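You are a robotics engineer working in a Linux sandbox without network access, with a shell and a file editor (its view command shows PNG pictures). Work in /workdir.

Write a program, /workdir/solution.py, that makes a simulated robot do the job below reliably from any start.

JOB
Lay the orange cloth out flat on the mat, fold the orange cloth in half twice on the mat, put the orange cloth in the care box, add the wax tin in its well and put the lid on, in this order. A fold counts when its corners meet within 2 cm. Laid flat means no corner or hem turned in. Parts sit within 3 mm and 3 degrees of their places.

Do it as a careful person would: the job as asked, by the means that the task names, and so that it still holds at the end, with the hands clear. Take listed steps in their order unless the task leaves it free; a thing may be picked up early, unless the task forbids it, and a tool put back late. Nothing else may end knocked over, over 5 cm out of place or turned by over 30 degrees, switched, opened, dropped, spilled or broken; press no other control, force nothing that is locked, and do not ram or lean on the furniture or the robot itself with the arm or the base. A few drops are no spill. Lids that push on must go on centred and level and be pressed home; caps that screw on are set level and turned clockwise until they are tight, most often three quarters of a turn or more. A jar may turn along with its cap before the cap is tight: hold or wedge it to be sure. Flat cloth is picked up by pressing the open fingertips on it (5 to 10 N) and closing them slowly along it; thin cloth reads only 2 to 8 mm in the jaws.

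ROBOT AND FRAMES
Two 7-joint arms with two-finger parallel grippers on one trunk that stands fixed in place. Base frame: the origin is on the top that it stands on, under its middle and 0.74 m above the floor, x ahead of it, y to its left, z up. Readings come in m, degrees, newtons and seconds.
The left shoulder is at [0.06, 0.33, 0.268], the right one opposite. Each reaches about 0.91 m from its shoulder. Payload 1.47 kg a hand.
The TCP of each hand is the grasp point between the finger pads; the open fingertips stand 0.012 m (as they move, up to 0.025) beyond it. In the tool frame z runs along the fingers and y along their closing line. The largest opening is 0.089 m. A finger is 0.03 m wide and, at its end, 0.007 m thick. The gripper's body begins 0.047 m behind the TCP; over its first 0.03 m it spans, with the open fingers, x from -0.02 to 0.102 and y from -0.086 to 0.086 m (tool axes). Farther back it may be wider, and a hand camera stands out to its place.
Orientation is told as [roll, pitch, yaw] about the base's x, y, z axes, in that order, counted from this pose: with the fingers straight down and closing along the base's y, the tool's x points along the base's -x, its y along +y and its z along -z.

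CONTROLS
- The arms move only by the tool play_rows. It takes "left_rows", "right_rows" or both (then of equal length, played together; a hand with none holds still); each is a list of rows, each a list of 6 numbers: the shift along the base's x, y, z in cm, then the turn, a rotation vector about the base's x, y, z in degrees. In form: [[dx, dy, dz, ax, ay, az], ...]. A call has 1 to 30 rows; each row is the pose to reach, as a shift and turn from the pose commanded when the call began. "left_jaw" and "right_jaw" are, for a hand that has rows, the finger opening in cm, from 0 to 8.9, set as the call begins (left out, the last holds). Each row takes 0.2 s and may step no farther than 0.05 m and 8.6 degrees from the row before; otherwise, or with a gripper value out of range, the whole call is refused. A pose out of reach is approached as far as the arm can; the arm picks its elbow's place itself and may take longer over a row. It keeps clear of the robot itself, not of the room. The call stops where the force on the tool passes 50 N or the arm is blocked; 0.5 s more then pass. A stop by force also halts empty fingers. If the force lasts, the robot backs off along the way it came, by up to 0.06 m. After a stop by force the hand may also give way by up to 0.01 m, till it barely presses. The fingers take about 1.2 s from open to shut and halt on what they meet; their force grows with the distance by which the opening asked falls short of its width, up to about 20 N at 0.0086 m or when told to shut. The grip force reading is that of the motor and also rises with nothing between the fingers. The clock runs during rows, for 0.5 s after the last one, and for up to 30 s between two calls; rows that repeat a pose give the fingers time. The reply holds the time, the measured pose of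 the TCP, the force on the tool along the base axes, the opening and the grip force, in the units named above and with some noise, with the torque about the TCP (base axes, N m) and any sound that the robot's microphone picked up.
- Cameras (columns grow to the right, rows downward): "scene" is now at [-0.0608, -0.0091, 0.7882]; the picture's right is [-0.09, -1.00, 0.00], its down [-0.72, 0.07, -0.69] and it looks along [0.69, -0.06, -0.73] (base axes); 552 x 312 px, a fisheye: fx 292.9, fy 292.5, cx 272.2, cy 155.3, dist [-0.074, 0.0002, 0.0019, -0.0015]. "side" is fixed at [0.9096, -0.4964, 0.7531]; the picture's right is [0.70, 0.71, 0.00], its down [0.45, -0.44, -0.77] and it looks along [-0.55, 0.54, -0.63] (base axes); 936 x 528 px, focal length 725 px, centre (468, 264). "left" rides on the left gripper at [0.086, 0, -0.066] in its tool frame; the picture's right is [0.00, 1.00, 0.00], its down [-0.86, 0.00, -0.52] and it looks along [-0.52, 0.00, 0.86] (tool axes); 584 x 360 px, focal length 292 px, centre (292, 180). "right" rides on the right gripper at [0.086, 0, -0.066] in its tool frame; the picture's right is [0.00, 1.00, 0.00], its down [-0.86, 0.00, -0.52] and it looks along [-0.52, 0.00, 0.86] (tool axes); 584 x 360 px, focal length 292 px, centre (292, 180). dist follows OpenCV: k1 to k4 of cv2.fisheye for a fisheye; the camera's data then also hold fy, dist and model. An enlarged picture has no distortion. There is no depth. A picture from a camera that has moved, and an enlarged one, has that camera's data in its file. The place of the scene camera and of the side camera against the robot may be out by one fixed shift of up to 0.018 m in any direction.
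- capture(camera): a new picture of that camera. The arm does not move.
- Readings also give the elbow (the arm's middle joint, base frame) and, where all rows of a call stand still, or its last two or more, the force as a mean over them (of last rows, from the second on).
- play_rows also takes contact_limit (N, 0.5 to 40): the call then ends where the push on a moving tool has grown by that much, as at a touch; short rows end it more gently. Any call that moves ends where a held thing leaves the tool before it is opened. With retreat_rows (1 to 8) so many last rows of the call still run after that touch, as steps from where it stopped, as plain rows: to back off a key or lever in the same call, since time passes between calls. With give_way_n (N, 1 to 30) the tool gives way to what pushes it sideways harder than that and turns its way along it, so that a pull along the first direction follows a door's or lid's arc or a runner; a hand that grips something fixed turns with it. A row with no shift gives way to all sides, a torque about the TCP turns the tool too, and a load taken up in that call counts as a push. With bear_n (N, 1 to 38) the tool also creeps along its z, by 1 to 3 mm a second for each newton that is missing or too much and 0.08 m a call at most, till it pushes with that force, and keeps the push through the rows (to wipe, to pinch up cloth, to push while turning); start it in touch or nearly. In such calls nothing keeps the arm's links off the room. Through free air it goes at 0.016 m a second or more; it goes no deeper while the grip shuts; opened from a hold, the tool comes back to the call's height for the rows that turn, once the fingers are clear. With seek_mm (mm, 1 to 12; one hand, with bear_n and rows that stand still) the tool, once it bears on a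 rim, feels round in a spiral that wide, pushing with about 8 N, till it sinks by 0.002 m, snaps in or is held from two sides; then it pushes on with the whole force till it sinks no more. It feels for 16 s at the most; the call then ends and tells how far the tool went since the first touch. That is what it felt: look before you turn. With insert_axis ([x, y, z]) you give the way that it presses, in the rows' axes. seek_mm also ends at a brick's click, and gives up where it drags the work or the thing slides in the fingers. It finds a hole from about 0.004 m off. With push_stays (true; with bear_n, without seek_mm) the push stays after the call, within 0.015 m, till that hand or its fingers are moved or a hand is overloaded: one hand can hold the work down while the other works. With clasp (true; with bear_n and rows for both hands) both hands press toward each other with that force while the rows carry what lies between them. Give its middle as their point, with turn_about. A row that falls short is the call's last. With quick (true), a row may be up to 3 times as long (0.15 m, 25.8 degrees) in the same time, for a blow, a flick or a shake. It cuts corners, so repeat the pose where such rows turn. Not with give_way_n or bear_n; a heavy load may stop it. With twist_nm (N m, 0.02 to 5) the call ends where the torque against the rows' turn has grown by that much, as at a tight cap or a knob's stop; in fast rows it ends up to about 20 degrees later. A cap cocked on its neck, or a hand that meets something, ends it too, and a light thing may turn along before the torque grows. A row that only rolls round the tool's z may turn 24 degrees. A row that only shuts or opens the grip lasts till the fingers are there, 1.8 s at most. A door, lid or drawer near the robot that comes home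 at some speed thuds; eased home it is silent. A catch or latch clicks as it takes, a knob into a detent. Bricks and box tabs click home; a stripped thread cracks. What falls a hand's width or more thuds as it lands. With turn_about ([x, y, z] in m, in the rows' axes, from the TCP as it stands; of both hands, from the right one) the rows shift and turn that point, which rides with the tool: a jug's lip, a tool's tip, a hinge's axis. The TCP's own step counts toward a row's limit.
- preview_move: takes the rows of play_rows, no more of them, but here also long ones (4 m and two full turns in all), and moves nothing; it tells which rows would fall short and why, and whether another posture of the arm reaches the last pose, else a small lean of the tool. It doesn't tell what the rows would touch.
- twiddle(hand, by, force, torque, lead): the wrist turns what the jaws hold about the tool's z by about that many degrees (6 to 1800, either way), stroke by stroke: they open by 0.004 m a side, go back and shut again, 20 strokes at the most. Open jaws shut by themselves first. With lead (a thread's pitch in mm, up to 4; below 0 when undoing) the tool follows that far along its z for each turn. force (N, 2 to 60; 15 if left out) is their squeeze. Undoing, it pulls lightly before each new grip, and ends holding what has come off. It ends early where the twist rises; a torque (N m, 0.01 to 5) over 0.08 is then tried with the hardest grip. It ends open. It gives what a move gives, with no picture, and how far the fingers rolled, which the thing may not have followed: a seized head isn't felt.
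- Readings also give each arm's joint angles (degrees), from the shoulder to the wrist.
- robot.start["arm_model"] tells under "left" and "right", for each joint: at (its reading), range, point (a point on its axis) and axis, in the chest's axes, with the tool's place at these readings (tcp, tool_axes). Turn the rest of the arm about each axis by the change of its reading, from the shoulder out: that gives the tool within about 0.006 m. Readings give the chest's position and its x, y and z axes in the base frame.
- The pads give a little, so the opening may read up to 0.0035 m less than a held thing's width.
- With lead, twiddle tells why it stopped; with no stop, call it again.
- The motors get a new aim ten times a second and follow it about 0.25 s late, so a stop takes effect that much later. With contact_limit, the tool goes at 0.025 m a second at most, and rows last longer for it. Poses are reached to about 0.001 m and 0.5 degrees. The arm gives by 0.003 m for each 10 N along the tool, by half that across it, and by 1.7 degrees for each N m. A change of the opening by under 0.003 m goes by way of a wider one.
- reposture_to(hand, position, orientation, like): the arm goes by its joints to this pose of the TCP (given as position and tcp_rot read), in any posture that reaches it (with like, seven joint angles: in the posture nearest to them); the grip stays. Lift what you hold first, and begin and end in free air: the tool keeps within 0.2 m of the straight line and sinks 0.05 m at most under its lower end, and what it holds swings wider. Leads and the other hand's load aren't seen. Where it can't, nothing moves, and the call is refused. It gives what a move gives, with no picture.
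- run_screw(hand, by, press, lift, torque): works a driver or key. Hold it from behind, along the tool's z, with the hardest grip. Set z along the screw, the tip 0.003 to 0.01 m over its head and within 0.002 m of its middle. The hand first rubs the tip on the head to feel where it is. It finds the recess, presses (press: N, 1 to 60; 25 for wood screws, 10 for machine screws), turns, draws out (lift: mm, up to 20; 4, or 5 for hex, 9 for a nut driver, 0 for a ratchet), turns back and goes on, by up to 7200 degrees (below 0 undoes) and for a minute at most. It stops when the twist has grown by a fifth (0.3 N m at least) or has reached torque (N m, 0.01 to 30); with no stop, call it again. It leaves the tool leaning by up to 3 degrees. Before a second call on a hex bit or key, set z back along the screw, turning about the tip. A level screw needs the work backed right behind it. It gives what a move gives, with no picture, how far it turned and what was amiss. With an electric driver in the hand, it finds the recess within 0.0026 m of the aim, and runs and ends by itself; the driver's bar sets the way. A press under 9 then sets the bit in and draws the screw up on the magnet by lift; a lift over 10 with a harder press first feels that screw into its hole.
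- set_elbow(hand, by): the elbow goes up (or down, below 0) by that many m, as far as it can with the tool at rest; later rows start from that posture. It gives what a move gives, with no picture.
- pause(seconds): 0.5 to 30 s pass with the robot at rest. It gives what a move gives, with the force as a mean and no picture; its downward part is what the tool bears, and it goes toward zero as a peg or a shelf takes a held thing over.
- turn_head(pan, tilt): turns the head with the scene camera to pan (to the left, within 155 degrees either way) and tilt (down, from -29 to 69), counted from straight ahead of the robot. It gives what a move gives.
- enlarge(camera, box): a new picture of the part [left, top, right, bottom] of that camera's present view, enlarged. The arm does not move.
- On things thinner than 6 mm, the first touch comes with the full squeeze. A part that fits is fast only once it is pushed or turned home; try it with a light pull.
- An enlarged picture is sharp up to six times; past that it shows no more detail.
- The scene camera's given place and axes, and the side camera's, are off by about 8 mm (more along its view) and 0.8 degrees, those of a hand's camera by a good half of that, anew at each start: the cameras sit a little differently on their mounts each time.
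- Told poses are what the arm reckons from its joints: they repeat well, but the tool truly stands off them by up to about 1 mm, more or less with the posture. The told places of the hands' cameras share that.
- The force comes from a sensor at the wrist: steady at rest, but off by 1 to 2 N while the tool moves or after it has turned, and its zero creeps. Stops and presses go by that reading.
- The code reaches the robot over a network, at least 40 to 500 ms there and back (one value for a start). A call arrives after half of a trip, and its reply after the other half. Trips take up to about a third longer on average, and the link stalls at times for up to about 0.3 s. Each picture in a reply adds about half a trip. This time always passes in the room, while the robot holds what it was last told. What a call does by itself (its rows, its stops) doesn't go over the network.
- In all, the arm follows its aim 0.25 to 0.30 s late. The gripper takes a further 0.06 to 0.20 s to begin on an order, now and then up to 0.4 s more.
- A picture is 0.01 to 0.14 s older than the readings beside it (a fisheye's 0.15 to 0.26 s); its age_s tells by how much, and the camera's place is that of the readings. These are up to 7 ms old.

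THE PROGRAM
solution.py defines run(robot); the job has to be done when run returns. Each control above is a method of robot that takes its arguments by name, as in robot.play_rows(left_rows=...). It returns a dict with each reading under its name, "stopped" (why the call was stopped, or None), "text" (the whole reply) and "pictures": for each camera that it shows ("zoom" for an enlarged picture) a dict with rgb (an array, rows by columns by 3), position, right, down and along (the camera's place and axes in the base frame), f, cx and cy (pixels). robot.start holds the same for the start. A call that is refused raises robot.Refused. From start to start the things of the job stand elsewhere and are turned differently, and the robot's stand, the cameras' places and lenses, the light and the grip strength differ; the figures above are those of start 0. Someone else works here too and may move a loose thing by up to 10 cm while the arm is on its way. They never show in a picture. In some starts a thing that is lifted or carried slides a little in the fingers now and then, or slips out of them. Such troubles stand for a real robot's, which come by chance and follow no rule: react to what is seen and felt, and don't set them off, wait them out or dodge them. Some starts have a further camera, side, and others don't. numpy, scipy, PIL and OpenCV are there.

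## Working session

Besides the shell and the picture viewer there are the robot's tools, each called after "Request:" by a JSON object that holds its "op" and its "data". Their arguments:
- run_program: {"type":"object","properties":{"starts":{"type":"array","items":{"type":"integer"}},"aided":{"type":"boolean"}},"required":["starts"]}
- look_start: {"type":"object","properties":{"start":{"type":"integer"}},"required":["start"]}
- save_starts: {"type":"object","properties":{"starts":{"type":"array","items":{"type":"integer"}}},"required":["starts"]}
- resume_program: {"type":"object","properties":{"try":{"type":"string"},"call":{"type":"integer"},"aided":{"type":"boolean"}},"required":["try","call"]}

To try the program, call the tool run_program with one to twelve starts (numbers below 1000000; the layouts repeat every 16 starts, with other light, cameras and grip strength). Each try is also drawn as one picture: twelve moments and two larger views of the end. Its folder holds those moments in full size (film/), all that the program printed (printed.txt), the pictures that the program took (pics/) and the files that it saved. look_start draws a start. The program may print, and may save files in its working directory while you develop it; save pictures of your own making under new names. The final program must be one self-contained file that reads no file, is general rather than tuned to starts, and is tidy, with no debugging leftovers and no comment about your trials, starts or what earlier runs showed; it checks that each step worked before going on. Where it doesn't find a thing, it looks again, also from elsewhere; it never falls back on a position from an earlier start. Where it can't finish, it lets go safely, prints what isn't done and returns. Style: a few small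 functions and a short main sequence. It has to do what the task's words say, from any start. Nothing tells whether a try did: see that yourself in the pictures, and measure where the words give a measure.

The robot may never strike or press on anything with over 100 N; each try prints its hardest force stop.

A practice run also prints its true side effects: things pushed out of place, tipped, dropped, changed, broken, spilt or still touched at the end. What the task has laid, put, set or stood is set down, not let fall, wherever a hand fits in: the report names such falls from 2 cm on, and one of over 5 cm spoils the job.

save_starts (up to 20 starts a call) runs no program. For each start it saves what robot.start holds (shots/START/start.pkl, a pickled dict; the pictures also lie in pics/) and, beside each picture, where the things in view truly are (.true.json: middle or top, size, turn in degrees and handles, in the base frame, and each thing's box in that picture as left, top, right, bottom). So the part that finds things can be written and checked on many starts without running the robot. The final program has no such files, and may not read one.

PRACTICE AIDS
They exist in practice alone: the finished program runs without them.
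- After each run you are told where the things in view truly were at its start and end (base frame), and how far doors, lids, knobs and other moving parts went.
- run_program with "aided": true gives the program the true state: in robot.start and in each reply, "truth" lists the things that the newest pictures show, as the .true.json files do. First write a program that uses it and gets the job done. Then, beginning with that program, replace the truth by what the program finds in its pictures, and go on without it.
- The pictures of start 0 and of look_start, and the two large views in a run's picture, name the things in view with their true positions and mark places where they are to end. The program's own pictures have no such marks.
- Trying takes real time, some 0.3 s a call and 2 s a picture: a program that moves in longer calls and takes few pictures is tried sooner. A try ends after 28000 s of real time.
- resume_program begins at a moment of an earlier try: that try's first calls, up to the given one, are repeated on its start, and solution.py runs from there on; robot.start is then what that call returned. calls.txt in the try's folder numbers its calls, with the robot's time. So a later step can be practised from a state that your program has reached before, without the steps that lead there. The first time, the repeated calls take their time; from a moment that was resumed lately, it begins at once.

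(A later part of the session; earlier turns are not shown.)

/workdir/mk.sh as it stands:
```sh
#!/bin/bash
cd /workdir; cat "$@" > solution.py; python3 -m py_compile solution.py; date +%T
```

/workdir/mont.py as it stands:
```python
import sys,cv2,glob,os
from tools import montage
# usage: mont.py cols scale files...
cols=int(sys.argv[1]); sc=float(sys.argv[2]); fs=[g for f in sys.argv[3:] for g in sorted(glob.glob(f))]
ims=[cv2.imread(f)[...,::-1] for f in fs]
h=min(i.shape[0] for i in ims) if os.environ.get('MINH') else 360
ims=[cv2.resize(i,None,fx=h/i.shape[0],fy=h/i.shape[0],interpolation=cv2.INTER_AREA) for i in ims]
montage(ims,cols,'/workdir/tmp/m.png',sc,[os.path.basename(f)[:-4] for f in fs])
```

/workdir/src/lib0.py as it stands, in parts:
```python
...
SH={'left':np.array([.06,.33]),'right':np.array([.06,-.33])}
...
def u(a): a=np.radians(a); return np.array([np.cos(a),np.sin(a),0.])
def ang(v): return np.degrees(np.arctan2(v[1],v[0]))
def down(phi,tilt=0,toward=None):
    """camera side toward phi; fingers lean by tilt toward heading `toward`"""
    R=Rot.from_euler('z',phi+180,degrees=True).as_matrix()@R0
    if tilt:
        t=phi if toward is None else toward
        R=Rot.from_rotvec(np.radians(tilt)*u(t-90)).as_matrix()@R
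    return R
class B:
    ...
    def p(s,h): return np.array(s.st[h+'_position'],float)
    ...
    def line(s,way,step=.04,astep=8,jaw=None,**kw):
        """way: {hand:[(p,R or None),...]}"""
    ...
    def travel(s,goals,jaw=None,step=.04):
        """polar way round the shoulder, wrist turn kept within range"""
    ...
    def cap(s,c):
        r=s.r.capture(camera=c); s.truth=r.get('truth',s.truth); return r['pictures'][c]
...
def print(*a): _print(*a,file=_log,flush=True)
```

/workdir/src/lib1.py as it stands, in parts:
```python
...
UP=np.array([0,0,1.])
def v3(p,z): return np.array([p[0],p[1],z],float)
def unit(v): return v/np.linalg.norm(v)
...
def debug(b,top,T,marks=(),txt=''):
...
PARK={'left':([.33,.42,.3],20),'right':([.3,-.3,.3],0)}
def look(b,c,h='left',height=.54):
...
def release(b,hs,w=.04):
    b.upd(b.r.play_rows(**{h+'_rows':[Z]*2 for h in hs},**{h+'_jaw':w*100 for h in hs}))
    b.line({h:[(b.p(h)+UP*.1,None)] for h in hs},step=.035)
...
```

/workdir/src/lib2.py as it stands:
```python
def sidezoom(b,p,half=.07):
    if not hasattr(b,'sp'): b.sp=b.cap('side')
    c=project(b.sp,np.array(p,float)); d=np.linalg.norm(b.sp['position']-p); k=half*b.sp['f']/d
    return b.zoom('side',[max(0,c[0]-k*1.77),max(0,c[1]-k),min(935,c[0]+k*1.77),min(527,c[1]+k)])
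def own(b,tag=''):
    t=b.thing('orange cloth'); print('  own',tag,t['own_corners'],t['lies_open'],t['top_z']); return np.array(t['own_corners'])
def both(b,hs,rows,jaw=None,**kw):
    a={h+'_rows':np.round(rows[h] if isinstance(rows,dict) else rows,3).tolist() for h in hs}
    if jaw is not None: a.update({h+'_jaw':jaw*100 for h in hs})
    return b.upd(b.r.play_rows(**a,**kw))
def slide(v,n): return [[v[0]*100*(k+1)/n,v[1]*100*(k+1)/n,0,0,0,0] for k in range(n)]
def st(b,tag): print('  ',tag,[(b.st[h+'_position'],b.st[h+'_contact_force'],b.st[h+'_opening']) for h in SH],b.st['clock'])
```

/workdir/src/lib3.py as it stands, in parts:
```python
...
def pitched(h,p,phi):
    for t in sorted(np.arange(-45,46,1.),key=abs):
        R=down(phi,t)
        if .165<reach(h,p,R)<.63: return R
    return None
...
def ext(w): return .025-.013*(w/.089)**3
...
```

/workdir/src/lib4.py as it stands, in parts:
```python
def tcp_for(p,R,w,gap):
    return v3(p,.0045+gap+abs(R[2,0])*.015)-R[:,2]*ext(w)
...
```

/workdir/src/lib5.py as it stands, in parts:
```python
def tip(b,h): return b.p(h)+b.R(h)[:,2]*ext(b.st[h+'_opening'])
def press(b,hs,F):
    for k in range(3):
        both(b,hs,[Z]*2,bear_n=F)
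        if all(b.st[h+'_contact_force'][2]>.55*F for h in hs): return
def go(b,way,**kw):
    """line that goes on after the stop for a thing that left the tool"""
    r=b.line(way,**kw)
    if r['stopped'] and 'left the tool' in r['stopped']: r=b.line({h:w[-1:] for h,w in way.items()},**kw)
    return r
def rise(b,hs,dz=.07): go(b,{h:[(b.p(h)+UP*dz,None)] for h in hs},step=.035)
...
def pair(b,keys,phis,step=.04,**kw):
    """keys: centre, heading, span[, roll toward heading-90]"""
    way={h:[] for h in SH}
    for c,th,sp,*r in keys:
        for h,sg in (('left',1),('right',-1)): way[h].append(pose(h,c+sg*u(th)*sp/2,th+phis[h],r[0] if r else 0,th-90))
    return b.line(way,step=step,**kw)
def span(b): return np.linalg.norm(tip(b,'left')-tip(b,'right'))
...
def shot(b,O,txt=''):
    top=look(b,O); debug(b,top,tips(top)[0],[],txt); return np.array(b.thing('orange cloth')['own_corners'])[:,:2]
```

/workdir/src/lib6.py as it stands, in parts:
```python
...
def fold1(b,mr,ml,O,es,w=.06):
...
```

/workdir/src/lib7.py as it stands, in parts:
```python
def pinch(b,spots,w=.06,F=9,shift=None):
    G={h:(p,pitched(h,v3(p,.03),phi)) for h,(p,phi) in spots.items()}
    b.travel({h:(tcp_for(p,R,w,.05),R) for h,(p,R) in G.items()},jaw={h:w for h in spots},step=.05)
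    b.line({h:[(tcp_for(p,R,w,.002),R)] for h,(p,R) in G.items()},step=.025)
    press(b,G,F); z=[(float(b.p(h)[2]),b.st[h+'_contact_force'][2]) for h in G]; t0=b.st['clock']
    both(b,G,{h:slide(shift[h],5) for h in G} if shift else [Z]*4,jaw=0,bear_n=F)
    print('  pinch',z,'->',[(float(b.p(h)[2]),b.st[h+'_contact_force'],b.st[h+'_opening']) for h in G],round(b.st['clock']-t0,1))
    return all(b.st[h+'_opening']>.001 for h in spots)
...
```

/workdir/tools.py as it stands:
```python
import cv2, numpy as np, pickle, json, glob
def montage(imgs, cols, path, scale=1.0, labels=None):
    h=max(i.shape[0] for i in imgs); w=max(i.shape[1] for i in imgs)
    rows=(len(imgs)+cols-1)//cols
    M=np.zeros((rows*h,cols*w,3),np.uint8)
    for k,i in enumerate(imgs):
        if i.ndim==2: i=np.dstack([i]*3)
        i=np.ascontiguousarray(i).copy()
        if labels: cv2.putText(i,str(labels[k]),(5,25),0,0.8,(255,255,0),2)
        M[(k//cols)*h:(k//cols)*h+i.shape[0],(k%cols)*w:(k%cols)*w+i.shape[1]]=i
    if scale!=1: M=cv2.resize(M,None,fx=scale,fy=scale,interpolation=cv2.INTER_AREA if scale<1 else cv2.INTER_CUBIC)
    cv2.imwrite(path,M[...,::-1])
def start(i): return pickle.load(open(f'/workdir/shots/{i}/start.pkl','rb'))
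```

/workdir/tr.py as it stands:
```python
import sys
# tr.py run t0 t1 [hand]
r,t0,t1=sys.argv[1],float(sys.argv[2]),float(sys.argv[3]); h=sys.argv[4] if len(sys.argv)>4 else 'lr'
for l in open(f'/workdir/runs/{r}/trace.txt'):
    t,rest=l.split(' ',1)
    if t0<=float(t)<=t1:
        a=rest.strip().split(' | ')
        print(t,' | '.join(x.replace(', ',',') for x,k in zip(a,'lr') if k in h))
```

View /workdir/runs/017_start9/dbg_00.png

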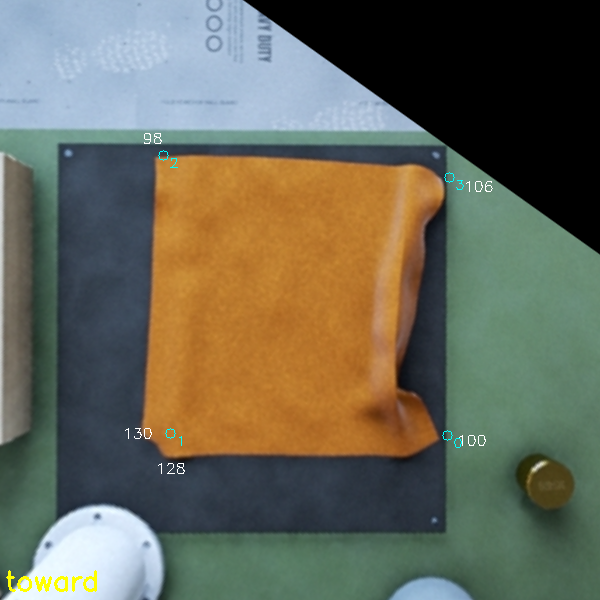

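```bash
cd /workdir && cat > src/lib8.py <<'EOF'
def lay_over(b,cr,cl,M,es,side,lat=0.,w=.06,pics=False):
    """side +1: body lies toward heading+90 of the held edge"""
    e=unit(cl-cr); th=ang(e); body=side*u(th+90)[:2]
    pr,pl=cr+e*.014+body*(w/2+.006),cl-e*.014+body*(w/2+.006)
    phis={'left':0,'right':0}
    if not pinch(b,{'left':(pl,th),'right':(pr,th)},w): release(b,SH); return
    n=u(es-90)[:2]; E=u(es)[:2]
    end=M+n*.23+E*lat; c=(pl+pr)/2; sp=span(b); top=end-n*.30
    pair(b,[(v3(c+(top-c)*.25,.15),th,sp-.004),(v3(top,.30),es,sp-.004)],phis,.05)
    pair(b,[(v3(top,.30),es,sp+.06)],phis,.004,contact_limit=1); sp=span(b)-.005; print('span',sp); st(b,'taut')
    if pics: sidezoom(b,v3(top,.17),.18); own(b,'hang')
    K=((.30,.25),(.22,.195),(.14,.13),(.07,.065),(.02,.025),(0,.004))
    pair(b,[(v3(end-n*k,z),es,sp) for k,z in K],phis,.035)
    both(b,SH,[Z]*2,jaw=.03)
    go(b,{h:[(b.p(h)+v3(n*.045,0),None),(b.p(h)+v3(n*.05,.09),None)] for h in SH},step=.025)
    if pics: sidezoom(b,v3(end,0),.15)
def draw(b,cr,cl,tr,tl,F=6,w=.07):
    """press on the near hem and slide its corners cr, cl to tr, tl"""
    def spots(r,l):
        e=unit(l-r); th=ang(e); body=u(th-90)[:2]
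        return {'left':l-e*(w/2+.02)+body*.013,'right':r+e*(w/2+.02)+body*.013},th-90
    A,ph0=spots(cr,cl); Bq,ph1=spots(tr,tl); G={}
    for h in SH:
        R=pitched(h,v3(Bq[h],.03),ph0); off=-u(ph0)[:2]*(.014 if abs(R[2,0])>.03 else 0); G[h]=(A[h]+off,R)
    b.travel({h:(tcp_for(p,R,w,.05),R) for h,(p,R) in G.items()},jaw={h:w for h in SH},step=.05)
    b.line({h:[(tcp_for(p,R,w,.002),R)] for h,(p,R) in G.items()},step=.025)
    press(b,SH,F); st(b,'pressed')
    N=max(2,int(np.linalg.norm(tr-cr)/.01))
    both(b,SH,{h:[r[:5]+[(ph1-ph0)*(k+1)/N] for k,r in enumerate(slide(Bq[h]-A[h],N))] for h in SH},bear_n=F); st(b,'drawn')
    rise(b,SH)
EOF
cat > src/e14.py <<'EOF'
def run(robot):
    b=B(robot); b.st=robot.play_rows(left_rows=[Z]); O=np.array([.325,.14]); es=90; M=np.array([.29,.18])
    lay_over(b,np.array([.458,-.004]),np.array([.47,.276]),M,es,1,-.04,pics=True)
    C=shot(b,O+[.05,0],'over')
    draw(b,C[0],C[1],np.array([.18,-.007]),np.array([.18,.287]))
    C=shot(b,O,'drawn')
    fold1(b,(C[0]+C[3])/2,(C[1]+C[2])/2,O,es)
    C=shot(b,O,'fold')
EOF
./mk.sh src/lib[0-8].py src/e14.py
```

```text
07:38:32
```

Request:
{"op": "resume_program", "data": {"try": "runs/017_start9", "call": 128, "aided": true}}

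```text
start 9: the program ran to its end; ended at 337 s after 36 calls; force stops 1, the hardest at 50 N; side effects: none; picture: runs/018_start9/film.png
truly, at the start (base frame, m): orange cloth middle [0.372, -0.189, 0.017], its own corners [[0.357, -0.3, 0.001], [0.364, -0.204, 0.001], [0.281, -0.125, 0.001], [0.492, -0.16, 0.001]], 33% lying open; mat top [0.29, 0.18, 0.003], turned 90.0 degrees; care box top [0.359, 0.505, 0.005], turned 90.0 degrees; wax tin middle [0.153, -0.107, 0.016], turned -87.0 degrees; box lid middle [0.009, 0.589, 0.02], turned 49.0 degrees; care box middle [0.329, 0.505, 0.028], turned 90.0 degrees; oil flask middle [0.233, 0.474, 0.018], turned 90.0 degrees
truly, at the end (base frame, m): orange cloth middle [0.364, 0.142, 0.006], its own corners [[0.296, 0.002, 0.009], [0.316, 0.294, 0.004], [0.277, 0.281, 0.004], [0.298, -0.012, 0.011]], 54% lying open; mat top [0.29, 0.18, 0.003], turned 90.0 degrees; care box top [0.359, 0.505, 0.005], turned 90.0 degrees; wax tin middle [0.153, -0.107, 0.016], turned -87.0 degrees; box lid middle [0.009, 0.589, 0.02], turned 49.0 degrees
```

```bash
cd /workdir; R=runs/018_start9; cat $R/log.txt; python3 mont.py 3 1 $R/dbg*.png $(ls $R/pics/*zoom.png | sed -n '1,2p;4p'); tail -1 $R/calls.txt
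```

```text
  pinch [(0.0252, 13.0), (0.0253, 10.3)] -> [(0.0292, [-3.1, -1.1, 8.0], 0.0044), (0.0296, [-4.9, 1.3, 8.0], 0.0036)] 6.3
   STOP 284.0 stopped in row 4 (right hand): the force on the tool changed by as much as was asked; the commanded pose now l
span 0.2607548519664399
   taut [([0.2197, 0.2716, 0.3232], [0.1, -0.2, -0.1], 0.0024), ([0.2219, 0.0059, 0.3225], [-0.1, 0.1, 0.4], 0.0027)] 284.0
  own hang [[0.228, -0.006, 0.056], [0.215, 0.271, 0.064], [0.224, 0.283, 0.28], [0.221, -0.011, 0.278]] 0.07 0.316
  cloth [[0.28, -0.008, 0.004], [0.279, 0.286, 0.004], [0.508, 0.281, -0.073], [0.497, -0.003, -0.072]] 0.8 0.009 area 0.746 t 297.9
   pressed [([0.2837, 0.2303, 0.0269], [-0.7, 1.0, 5.3], 0.0704), ([0.2927, 0.0483, 0.0232], [-0.8, -1.1, 5.9], 0.0704)] 303.0
   drawn [([0.1845, 0.2319, 0.0261], [0.1, -0.2, 0.1], 0.07), ([0.1965, 0.0497, 0.023], [4.9, -0.2, 6.8], 0.0707)] 305.7
  cloth [[0.192, -0.002, 0.004], [0.255, 0.284, 0.004], [0.522, 0.231, -0.031], [0.482, -0.055, 0.001]] 0.99 0.011 area 0.931 t 309.8
  pinch [(0.0249, 14.9), (0.0252, 11.6)] -> [(0.0294, [-1.6, 0.7, 9.1], 0.0032), (0.0295, [-0.7, -0.9, 8.6], 0.0027)] 6.3
  own hang [[0.21, 0.0, 0.004], [0.283, 0.283, 0.004], [0.528, 0.231, -0.017], [0.462, -0.057, 0.001]] 0.89 0.022
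  own down [[0.296, 0.002, 0.009], [0.316, 0.294, 0.004], [0.277, 0.281, 0.004], [0.298, -0.012, 0.011]] 0.52 0.031
   down [([0.4373, 0.2704, 0.0376], [-0.3, -0.4, -0.1], 0.0032), ([0.4367, 0.0109, 0.0368], [0.2, 0.2, -0.2], 0.0027)] 328.1
  cloth [[0.296, 0.002, 0.009], [0.316, 0.294, 0.004], [0.277, 0.281, 0.004], [0.298, -0.012, 0.011]] 0.54 0.022 area 0.528 t 337.0
164 337.1 s capture
```

View /workdir/tmp/m.png

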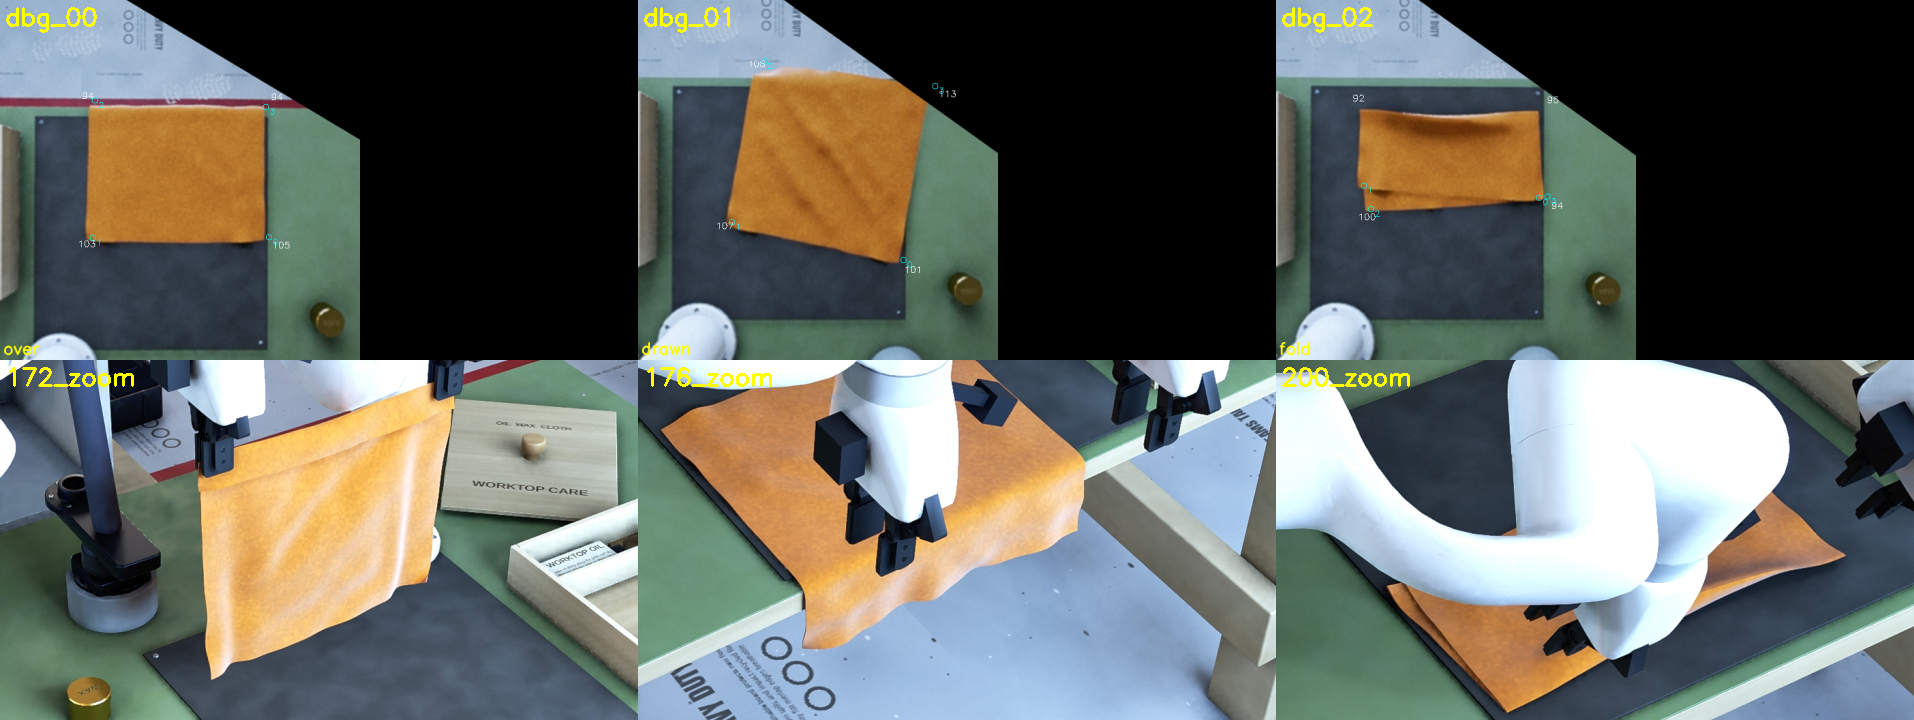

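```bash
cd /workdir; python3 tr.py 018_start9 299 310 l;  python3 tr.py 018_start9 312 332; grep -n " s " runs/018_start9/calls.txt | sed -n '136,150p' | tr '\n' ';'
```

```text
300.9 [0.2848,0.2311,0.0766] [0.2,-20.1,-179.8] F[0.0,0.1,0.0] o0.07 q[-6.8,-13.5,26.1,156.0,14.6,56.4,7.7]
301.9 [0.2848,0.231,0.0298] [-0.1,-20.0,179.8] F[-0.3,-0.1,0.2] o0.07 q[-7.4,-3.4,27.2,157.6,11.3,45.0,9.9]
303.0 [0.2837,0.2303,0.0269] [0.0,-19.8,179.7] F[-0.7,1.0,5.3] o0.0704 q[-7.3,-2.9,27.3,157.9,11.3,44.1,10.1]
305.7 [0.1845,0.2319,0.0261] [-0.2,-19.8,179.8] F[0.1,-0.2,0.1] o0.07 q[5.0,-22.9,29.2,175.0,28.8,47.1,6.5]
306.9 [0.184,0.2316,0.096] [-0.1,-19.8,179.8] F[-0.1,0.0,0.1] o0.07 q[5.8,-42.2,24.0,171.3,24.4,69.8,8.3]
309.8 [0.28,0.1728,0.4484] [0.0,20.9,144.4] F[0.2,0.0,0.6] o0.0887 q[13.7,-53.6,9.1,127.0,12.7,85.9,-13.8]
313.7 [0.3847,0.242,0.0743] [-0.2,-0.2,-100.2] F[0.0,0.1,-0.1] o0.06 q[-34.0,-13.0,51.4,154.7,18.3,35.0,81.4] | [0.3403,-0.0123,0.0751] [0.4,-0.6,-100.2] F[0.5,-0.4,0.3] o0.06 q[-32.3,67.8,91.3,131.2,-72.4,77.2,17.3]
314.8 [0.3862,0.2414,0.0284] [0.2,0.3,-100.3] F[0.3,0.0,0.1] o0.06 q[-41.8,1.5,56.4,156.3,-3.8,22.8,97.9] | [0.3395,-0.0133,0.0279] [0.0,0.4,-100.3] F[0.1,0.2,0.8] o0.06 q[-31.3,70.6,84.3,132.5,-79.2,72.5,19.0]
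315.8 [0.3869,0.2411,0.0249] [-0.3,0.4,-100.3] F[-4.9,1.7,14.9] o0.0621 q[-41.4,3.4,55.3,155.6,-8.1,23.0,101.0] | [0.3393,-0.0133,0.0252] [0.0,0.5,-100.3] F[-1.2,-4.8,11.6] o0.0612 q[-31.2,70.6,83.9,132.5,-79.5,72.1,19.0]
322.1 [0.3875,0.2415,0.0294] [0.3,0.2,-100.4] F[-1.6,0.7,9.1] o0.0032 q[-41.6,1.4,56.2,156.1,-3.4,22.9,97.3] | [0.3398,-0.0117,0.0295] [0.0,0.7,-100.2] F[-0.7,-0.9,8.6] o0.0027 q[-31.2,70.1,84.3,132.4,-78.9,72.0,18.7]
325.1 [0.214,0.268,0.2033] [0.2,-0.3,-90.1] F[0.0,0.1,0.1] o0.0032 q[-13.3,-78.3,24.4,166.3,24.3,90.7,82.2] | [0.2146,0.0094,0.2007] [0.1,-0.2,-90.2] F[0.7,0.2,0.0] o0.0027 q[-28.7,61.4,114.1,133.9,-53.5,86.0,20.2]
328.1 [0.4373,0.2704,0.0376] [-30.3,0.3,-89.9] F[-0.3,-0.4,-0.1] o0.0032 q[-33.2,32.5,43.2,117.4,-17.2,70.1,111.8] | [0.4367,0.0109,0.0368] [-30.1,0.1,-89.7] F[0.2,0.2,-0.2] o0.0027 q[-15.5,82.1,81.5,87.7,-53.3,92.3,-20.8]
329.8 [0.4371,0.2706,0.0378] [-30.1,0.3,-89.9] F[-0.2,-0.1,-0.1] o0.018 q[-33.2,32.3,43.2,117.6,-17.2,69.9,111.8] | [0.4369,0.0107,0.0369] [-30.0,0.1,-89.7] F[0.1,-0.1,-0.1] o0.0177 q[-15.6,82.0,81.5,87.9,-53.4,92.2,-20.7]
331.8 [0.4819,0.2704,0.1177] [-30.0,0.3,-90.0] F[0.0,-0.2,0.1] o0.018 q[-31.8,30.8,44.9,103.8,-14.3,84.2,109.9] | [0.4827,0.0105,0.1174] [-30.0,0.1,-89.8] F[0.5,0.0,0.1] o0.0177 q[-9.3,76.1,84.3,72.0,-48.2,102.9,-25.6]
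136:136 284.1 s capture;137:137 284.3 s enlarge;138:138 288.6 s play_rows;139:139 291.1 s play_rows;140:140 293.7 s play_rows;141:141 293.9 s enlarge;142:142 297.9 s play_rows;143:143 298.0 s capture;144:144 300.9 s play_rows;145:145 301.9 s play_rows;146:146 303.0 s play_rows;147:147 305.7 s play_rows;148:148 306.9 s play_rows;149:149 309.8 s play_rows;150:150 309.9 s capture;
```

```bash
cd /workdir && cat > src/e15.py <<'EOF'
def test(b,h,p,phi,F,w=.06,tag=''):
    print(tag,F); ok=pinch(b,{h:(np.array(p),phi)},w,F)
    q=b.p(h); b.line({h:[(q+UP*.035,None)]},step=.02); print('   up',b.st[h+'_opening']); b.cap(h)
    b.line({h:[(q,None)]},step=.02); press(b,[h],8)
    both(b,[h],[[0,0,-.3*((k+1)/5)**2,0,0,0] for k in range(5)],jaw=w+.005,bear_n=min(F,15)); rise(b,[h],.05)
def run(robot):
    b=B(robot); b.st=robot.play_rows(left_rows=[Z]); O=np.array([.325,.14]); es=90
    b.travel({'left':(PARK['left'][0],down(20))},step=.05)
    test(b,'right',[.308,.07],0,9,tag='open edge')
    test(b,'right',[.312,.16],0,22,tag='open edge')
    test(b,'right',[.43,.1],0,9,tag='closed edge')
    test(b,'right',[.38,.21],0,30,tag='centre')
    shot(b,O)
EOF
./mk.sh src/lib[0-8].py src/e15.py
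```

```text
08:03:49
```

Request:
{"op": "resume_program", "data": {"try": "runs/018_start9", "call": 164, "aided": true}}

```text
start 9: the program ran to its end; ended at 419 s after 49 calls; force stops 0; side effects: none; picture: runs/019_start9/film.png
truly, at the start (base frame, m): orange cloth middle [0.372, -0.189, 0.017], its own corners [[0.357, -0.3, 0.001], [0.364, -0.204, 0.001], [0.281, -0.125, 0.001], [0.492, -0.16, 0.001]], 33% lying open; mat top [0.29, 0.18, 0.003], turned 90.0 degrees; care box top [0.359, 0.505, 0.005], turned 90.0 degrees; wax tin middle [0.153, -0.107, 0.016], turned -87.0 degrees; box lid middle [0.009, 0.589, 0.02], turned 49.0 degrees; care box middle [0.329, 0.505, 0.028], turned 90.0 degrees; oil flask middle [0.233, 0.474, 0.018], turned 90.0 degrees
truly, at the end (base frame, m): orange cloth middle [0.375, 0.141, 0.009], its own corners [[0.298, 0.039, 0.006], [0.348, 0.286, 0.004], [0.299, 0.274, 0.004], [0.311, -0.01, 0.01]], 48% lying open; mat top [0.29, 0.18, 0.003], turned 90.0 degrees; care box top [0.359, 0.505, 0.005], turned 90.0 degrees; wax tin middle [0.153, -0.107, 0.016], turned -87.0 degrees; box lid middle [0.009, 0.589, 0.02], turned 49.0 degrees
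```

```bash
cd /workdir; R=runs/019_start9; cat $R/log.txt; python3 mont.py 3 0.9 $R/pics/*right.png $R/dbg*.png; tail -1 $R/calls.txt
```

```text
open edge 9
  pinch [(0.0264, 13.6)] -> [(0.0305, [-0.5, 1.1, 8.8], 0.0041)] 6.3
   up 0.0032
   STOP 359.7 stopped in row 2 (right hand): the held thing left the tool; the commanded pose is now the measured one
open edge 22
  pinch [(0.026, 18.0)] -> [(0.0304, [-0.5, -7.6, 22.6], 0.0068)] 6.2
   up 0.0024
   STOP 378.6 stopped in row 2 (right hand): the held thing left the tool; the commanded pose is now the measured one
closed edge 9
  pinch [(0.0255, 9.9)] -> [(0.03, [-3.4, -0.2, 9.4], 0.0032)] 6.3
   up 0.0027
   STOP 396.3 stopped in row 2 (right hand): the held thing left the tool; the commanded pose is now the measured one
centre 30
  pinch [(0.025, 27.4)] -> [(0.0302, [-1.9, -7.4, 30.5], 0.0083)] 3.6
   up 0.0027
   STOP 412.6 stopped in row 2 (right hand): the held thing left the tool; the commanded pose is now the measured one
  cloth [[0.298, 0.039, 0.006], [0.348, 0.286, 0.004], [0.299, 0.274, 0.004], [0.311, -0.01, 0.01]] 0.48 0.033 area 0.464 t 418.6
213 418.7 s capture
```

View /workdir/tmp/m.png

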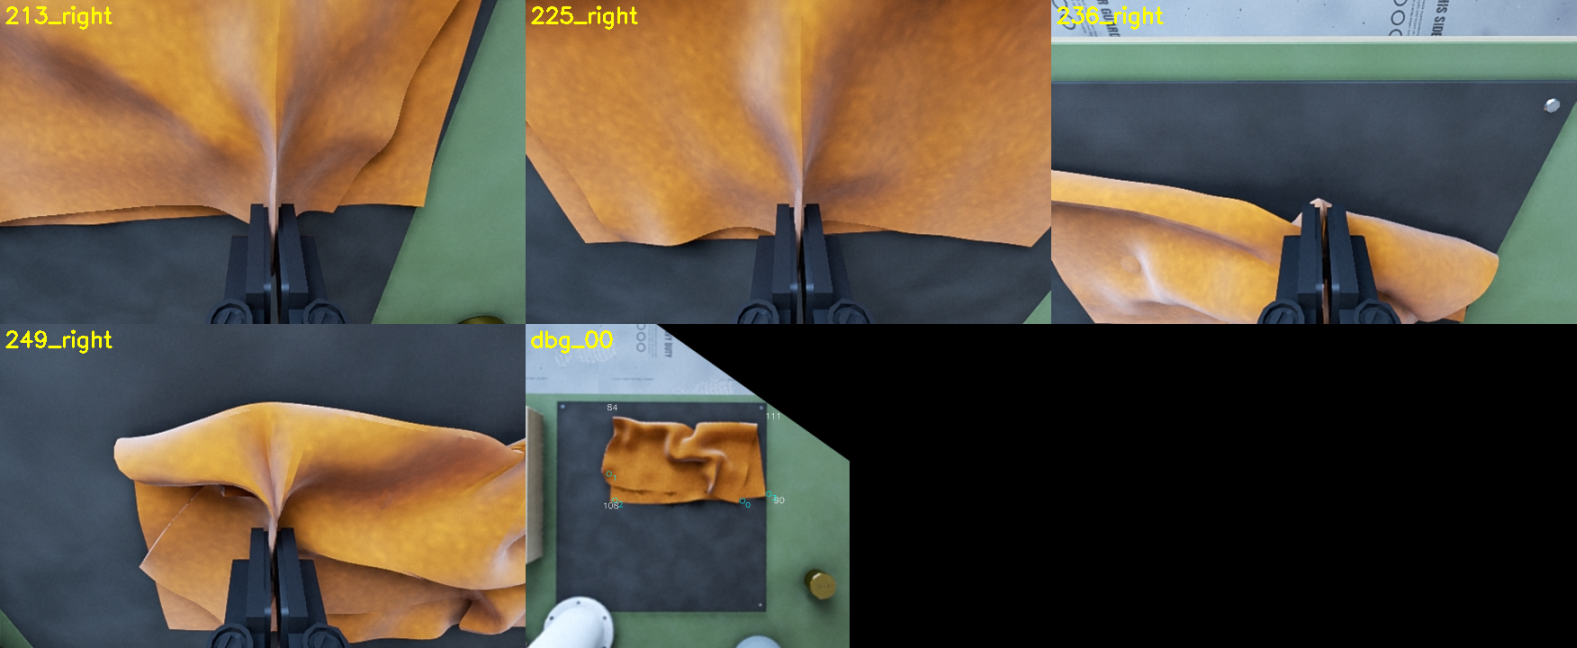

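View /workdir/runs/018_start9/dbg_02.png

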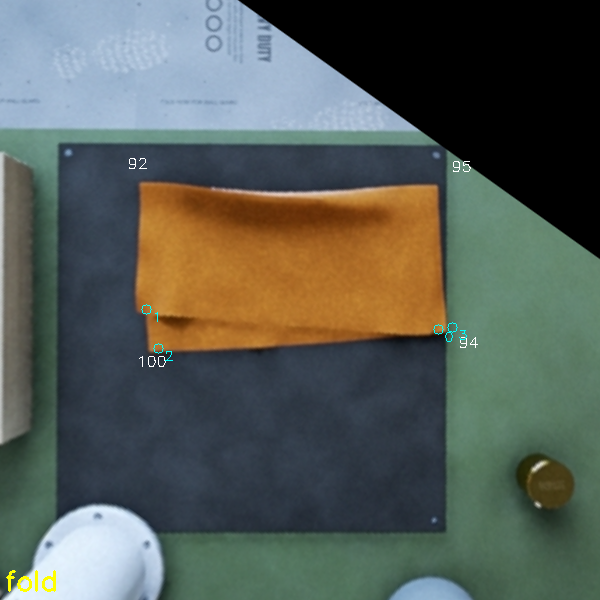

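```bash
cd /workdir && cat > src/lib9.py <<'EOF'
def pinchR(b,G,w=.06,F=9):
    """G: hand -> (fingertip middle xy, R)"""
    def at(p,R,gap): return v3(p,.0045+gap+abs(R[2,0])*.015)-R[:,2]*ext(w)
    b.travel({h:(at(p,R,.06),R) for h,(p,R) in G.items()},jaw={h:w for h in G},step=.05)
    b.line({h:[(at(p,R,.003),R)] for h,(p,R) in G.items()},step=.025)
    press(b,G,F); z=[(float(b.p(h)[2]),b.st[h+'_contact_force'][2]) for h in G]; t0=b.st['clock']
    both(b,G,[Z]*4,jaw=0,bear_n=F)
    print('  pinch',z,'->',[(float(b.p(h)[2]),b.st[h+'_contact_force'],b.st[h+'_opening']) for h in G],round(b.st['clock']-t0,1))
    return all(b.st[h+'_opening']>.001 for h in G)
def carry(b,keys,d,step=.03,**kw):
    """move the held line rigidly: keys (xy of its middle, height, roll with fingers toward d)"""
    T={h:tip(b,h) for h in SH}; c0=(T['left']+T['right'])/2; R0_={h:b.R(h) for h in SH}; way={h:[] for h in SH}
    for c,z,r in keys:
        for h in SH:
            R=Rot.from_rotvec(np.radians(r)*u(ang(d)-90)).as_matrix()@R0_[h]
            way[h].append((T[h]-c0+v3(c,z)-R[:,2]*.025,R))
    return b.line(way,step=step,**kw)
EOF
cat > src/e16.py <<'EOF'
def run(robot):
    b=B(robot); b.st=robot.play_rows(left_rows=[Z]); O=np.array([.325,.14]); es=90
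    b.travel({'left':([.46,.2,.2],down(0))},step=.05)
    pinchR(b,{'right':([.3025,.14],down(180,15,0)),'left':([.424,.14],down(0,8,180))})
    b.cap('left'); b.cap('right')
    c=(tip(b,'left')+tip(b,'right'))[:2]/2; d=np.array([0,1.])
    carry(b,[(c,.06,0)],d); st(b,'up'); b.cap('left'); b.cap('right'); sidezoom(b,v3(c,.04),.12)
    end=c+d*.09
    carry(b,[(c-d*.03,.13,0),(end-d*.2,.17,0)],d); st(b,'hang'); sidezoom(b,v3(end-d*.2,.09),.12); own(b)
    carry(b,[(end-d*k,z,r) for k,z,r in ((.195,.13,-5),(.13,.1,-12),(.06,.05,-20),(0,.018,-25))],d); st(b,'down'); sidezoom(b,v3(c,.02),.12); own(b)
    both(b,SH,[Z]*2,jaw=.022)
    go(b,{h:[(b.p(h)+v3(d*.04,.015),None),(b.p(h)+v3(d*.045,.1),None)] for h in SH},step=.02); sidezoom(b,v3(c,.02),.12)
    b.travel({'right':(PARK['right'][0],down(0))},step=.05)
    shot(b,O)
EOF
./mk.sh src/lib[0-9].py src/e16.py
```

```text
08:11:10
```

Request:
{"op": "resume_program", "data": {"try": "runs/018_start9", "call": 164, "aided": true}}

```text
start 9: the program ran to its end; ended at 376 s after 24 calls; force stops 0; side effects: none; picture: runs/020_start9/film.png
truly, at the start (base frame, m): orange cloth middle [0.372, -0.189, 0.017], its own corners [[0.357, -0.3, 0.001], [0.364, -0.204, 0.001], [0.281, -0.125, 0.001], [0.492, -0.16, 0.001]], 33% lying open; mat top [0.29, 0.18, 0.003], turned 90.0 degrees; care box top [0.359, 0.505, 0.005], turned 90.0 degrees; wax tin middle [0.153, -0.107, 0.016], turned -87.0 degrees; box lid middle [0.009, 0.589, 0.02], turned 49.0 degrees; care box middle [0.329, 0.505, 0.028], turned 90.0 degrees; oil flask middle [0.233, 0.474, 0.018], turned 90.0 degrees
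truly, at the end (base frame, m): orange cloth middle [0.361, 0.172, 0.009], its own corners [[0.302, 0.116, 0.012], [0.288, 0.107, 0.005], [0.272, 0.108, 0.007], [0.307, 0.098, 0.014]], 28% lying open; mat top [0.29, 0.18, 0.003], turned 90.0 degrees; care box top [0.359, 0.505, 0.005], turned 90.0 degrees; wax tin middle [0.153, -0.107, 0.016], turned -87.0 degrees; box lid middle [0.009, 0.589, 0.02], turned 49.0 degrees
```

```bash
cd /workdir; R=runs/020_start9; cat $R/log.txt; python3 mont.py 4 0.75 $R/pics/*right.png $(ls $R/pics/*_left.png | sed -n '2,3p') $R/pics/*zoom.png $R/dbg*.png; tail -1 $R/calls.txt
```

```text
  pinch [(0.0275, 9.5), (0.026, 11.1)] -> [(0.0319, [1.6, -1.0, 9.7], 0.0136), (0.0302, [-0.2, -2.6, 9.1], 0.0032)] 6.3
   up [([0.4257, 0.1409, 0.0783], [-0.5, 0.0, 0.6], 0.0027), ([0.298, 0.1404, 0.0813], [1.5, -0.1, 0.9], 0.0133)] 357.8
   hang [([0.4279, 0.0289, 0.1934], [-0.6, 0.0, 0.1], 0.0027), ([0.2997, 0.0291, 0.1959], [1.5, 0.3, 0.8], 0.0133)] 360.3
  own  [[0.3, 0.021, 0.059], [0.3, 0.03, 0.048], [0.263, 0.033, 0.054], [0.305, 0.014, 0.039]] 0.1 0.19
   down [([0.4272, 0.2396, 0.0386], [-0.2, -0.4, 0.4], 0.0032), ([0.2996, 0.2395, 0.0415], [1.3, 0.4, 1.4], 0.0133)] 363.7
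  own  [[0.302, 0.117, 0.013], [0.288, 0.107, 0.005], [0.272, 0.108, 0.007], [0.307, 0.098, 0.014]] 0.27 0.038
  cloth [[0.302, 0.116, 0.012], [0.288, 0.107, 0.005], [0.272, 0.108, 0.007], [0.307, 0.098, 0.014]] 0.28 0.035 area 0.281 t 375.5
188 375.6 s capture
```

View /workdir/tmp/m.png

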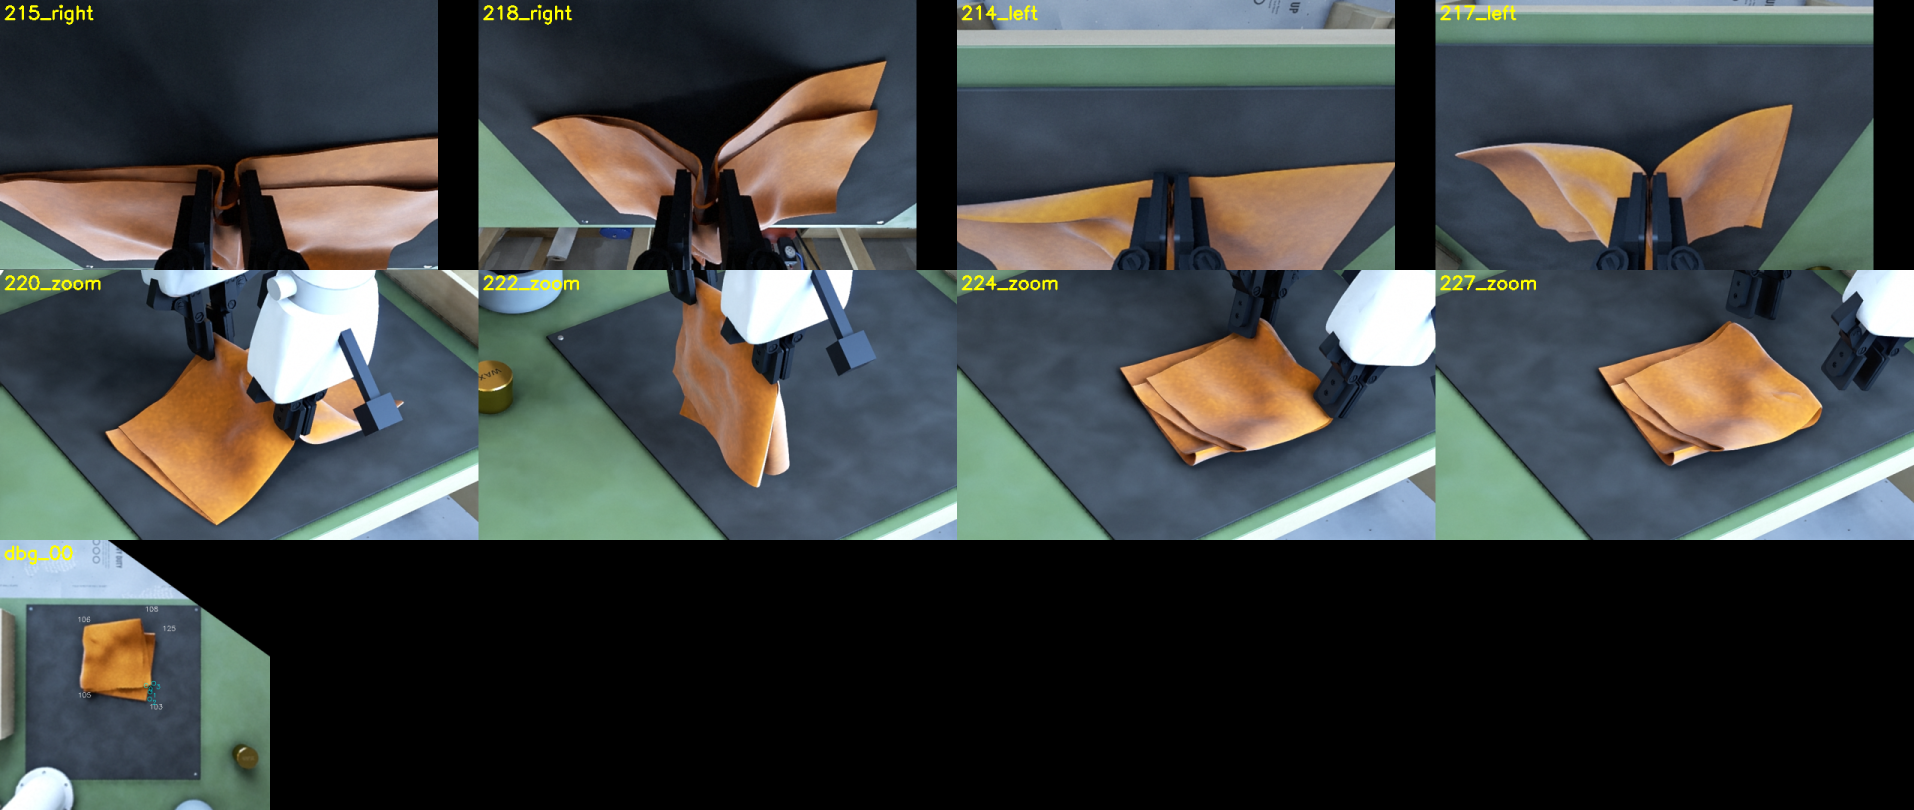

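```bash
cd /workdir && cat > src/e17.py <<'EOF'
def run(robot):
    b=B(robot); b.st=robot.play_rows(left_rows=[Z]); O=np.array([.325,.14]); es=90; h='left'
    edge=np.array([.37,.252]); d=np.array([0,1.]); w=.05; ins=.035
    p=edge-d*ins+d*w/2; R=Rot.from_rotvec(np.radians(-4)*u(0)).as_matrix()@down(0)
    print(R[:,2],R[:,1])
    b.travel({h:(v3(p,.09),R)},jaw={h:w},step=.05); b.cap(h)
    b.line({h:[(v3(p,.032),R)]},step=.02); press(b,[h],5); st(b,'pressed'); b.cap(h); sidezoom(b,v3(edge,.02),.07)
    both(b,[h],[r[:2]+[.3*(k+1)/4]+r[3:] for k,r in enumerate(slide(-d*w*.45,4))]+[[0,-w*45,.3,0,0,0]]*2,jaw=0); st(b,'shut'); b.cap(h); sidezoom(b,v3(edge,.02),.07)
    q=b.p(h); b.line({h:[(q+UP*.07-d*.02,None),(q+UP*.19-d*.04,None)]},step=.03); st(b,'up'); sidezoom(b,q+UP*.1,.12); own(b)
    bay=np.array([.359,.505]); end=bay+d*.045; R=down(0)
    b.line({h:[(v3(end-d*k,z+.025),R) for k,z in ((.2,.2),(.15,.16),(.11,.125),(.05,.06),(0,.016))]},step=.025); st(b,'in'); sidezoom(b,v3(bay,.03),.12); own(b)
    both(b,[h],[Z]*2,jaw=.025); rise(b,[h],.1); sidezoom(b,v3(bay,.03),.12); own(b)
    top=look(b,bay,height=.4); debug(b,top,[])
EOF
./mk.sh src/lib[0-9].py src/e17.py
```

```text
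08:13:23
```

Request:
{"op": "resume_program", "data": {"try": "runs/020_start9", "call": 188, "aided": true}}

```text
start 9: the program crashed; ended at 385 s after 12 calls; force stops 0; side effects: care cloth is still touched; picture: runs/021_start9/film.png
truly, at the start (base frame, m): orange cloth middle [0.372, -0.189, 0.017], its own corners [[0.357, -0.3, 0.001], [0.364, -0.204, 0.001], [0.281, -0.125, 0.001], [0.492, -0.16, 0.001]], 33% lying open; mat top [0.29, 0.18, 0.003], turned 90.0 degrees; care box top [0.359, 0.505, 0.005], turned 90.0 degrees; wax tin middle [0.153, -0.107, 0.016], turned -87.0 degrees; box lid middle [0.009, 0.589, 0.02], turned 49.0 degrees; care box middle [0.329, 0.505, 0.028], turned 90.0 degrees; oil flask middle [0.233, 0.474, 0.018], turned 90.0 degrees
truly, at the end (base frame, m): orange cloth middle [0.363, 0.169, 0.009], its own corners [[0.306, 0.122, 0.011], [0.288, 0.107, 0.005], [0.273, 0.109, 0.007], [0.307, 0.098, 0.014]], 24% lying open; mat top [0.29, 0.18, 0.003], turned 90.0 degrees; care box top [0.359, 0.505, 0.005], turned 90.0 degrees; wax tin middle [0.153, -0.107, 0.016], turned -87.0 degrees; box lid middle [0.009, 0.589, 0.02], turned 49.0 degrees; oil flask middle [0.233, 0.474, 0.018], turned 90.0 degrees; care box middle [0.329, 0.505, 0.028], turned 90.0 degrees
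Traceback (most recent call last):
  File "solution.py", line 501, in run
    q=b.p(h); b.line({h:[(q+UP*.07-d*.02,None),(q+UP*.19-d*.04,None)]},step=.03); st(b,'up'); sidezoom(b,q+UP*.1,.12); own(b)
                          ~~~~~~~~^~~~~~
ValueError: operands could not be broadcast together with shapes (3,) (2,)
```

```bash
cd /workdir; R=runs/021_start9; cat $R/log.txt; python3 mont.py 4 0.75 $(ls $R/pics/*_left.png | sed -n '2,4p') $R/pics/*zoom.png $R/dbg*.png; tail -1 $R/calls.txt
```

```text
[ 0.     -0.0698 -0.9976] [-0.     -0.9976  0.0698]
   pressed [([0.371, 0.2408, 0.0276], [-3.4, 0.9, 8.5], 0.0503), ([0.3007, -0.2998, 0.3], [-0.5, 0.0, -0.3], 0.0219)] 382.7
   shut [([0.3754, 0.2181, 0.0317], [3.6, 2.2, 10.3], 0.0027), ([0.3007, -0.2998, 0.3], [-0.3, -0.1, -0.4], 0.0219)] 385.1
200 385.3 s enlarge
```

View /workdir/tmp/m.png

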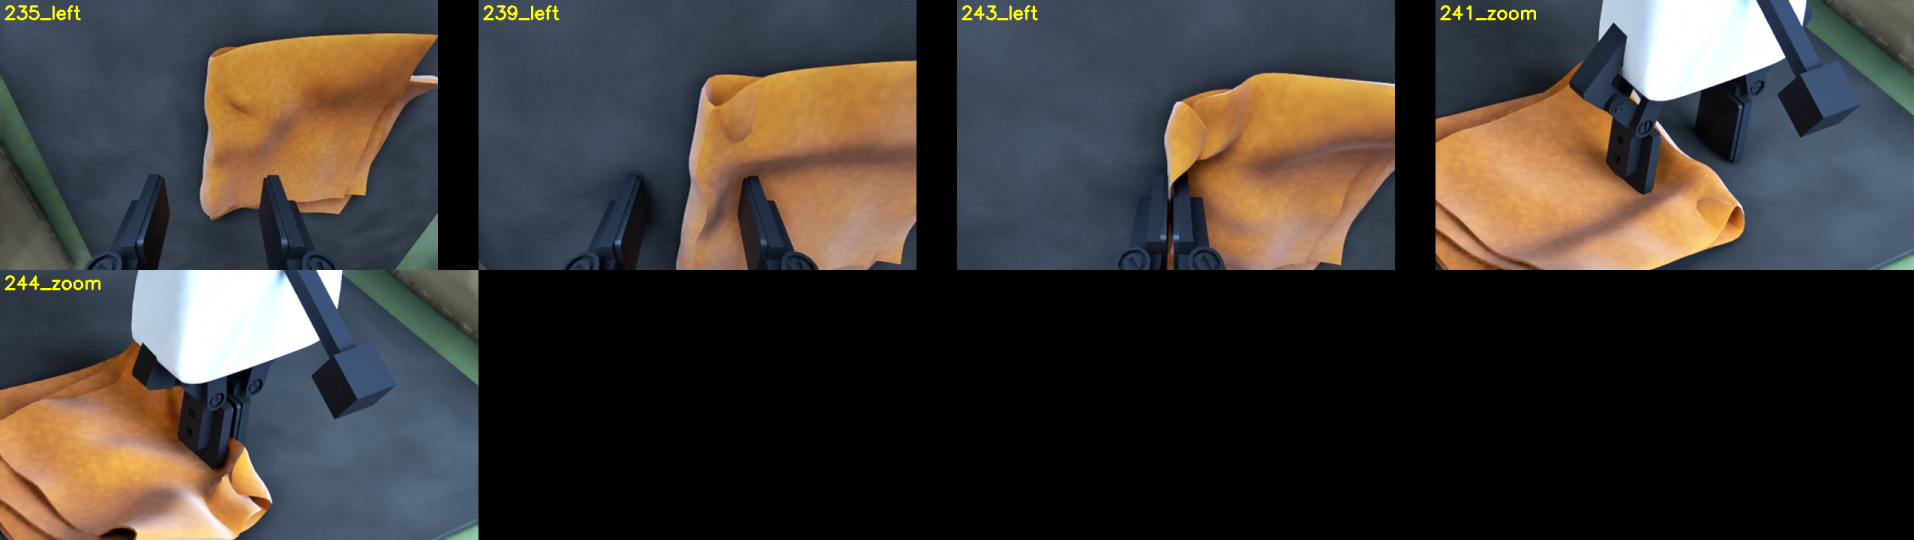

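```bash
cd /workdir && cat > src/e17.py <<'EOF'
def run(robot):
    b=B(robot); b.st=robot.play_rows(left_rows=[Z]); O=np.array([.325,.14]); es=90; h='left'
    d=np.array([0,1.]); D=v3(d,0)
    q=b.p(h); b.line({h:[(q+UP*.07-D*.02,None),(q+UP*.19-D*.04,None)]},step=.03); st(b,'up'); sidezoom(b,q+UP*.1,.12); own(b)
    bay=np.array([.359,.505]); end=bay+d*.045; R=down(0)
    b.line({h:[(v3(end-d*k,z+.025),R) for k,z in ((.2,.2),(.15,.16),(.11,.125),(.05,.06),(0,.016))]},step=.025); st(b,'in'); sidezoom(b,v3(bay,.03),.12); own(b)
    both(b,[h],[Z]*2,jaw=.025); rise(b,[h],.1); sidezoom(b,v3(bay,.03),.12); own(b)
    top=look(b,bay,height=.4); debug(b,top,[])
EOF
./mk.sh src/lib[0-9].py src/e17.py
```

```text
08:15:43
```

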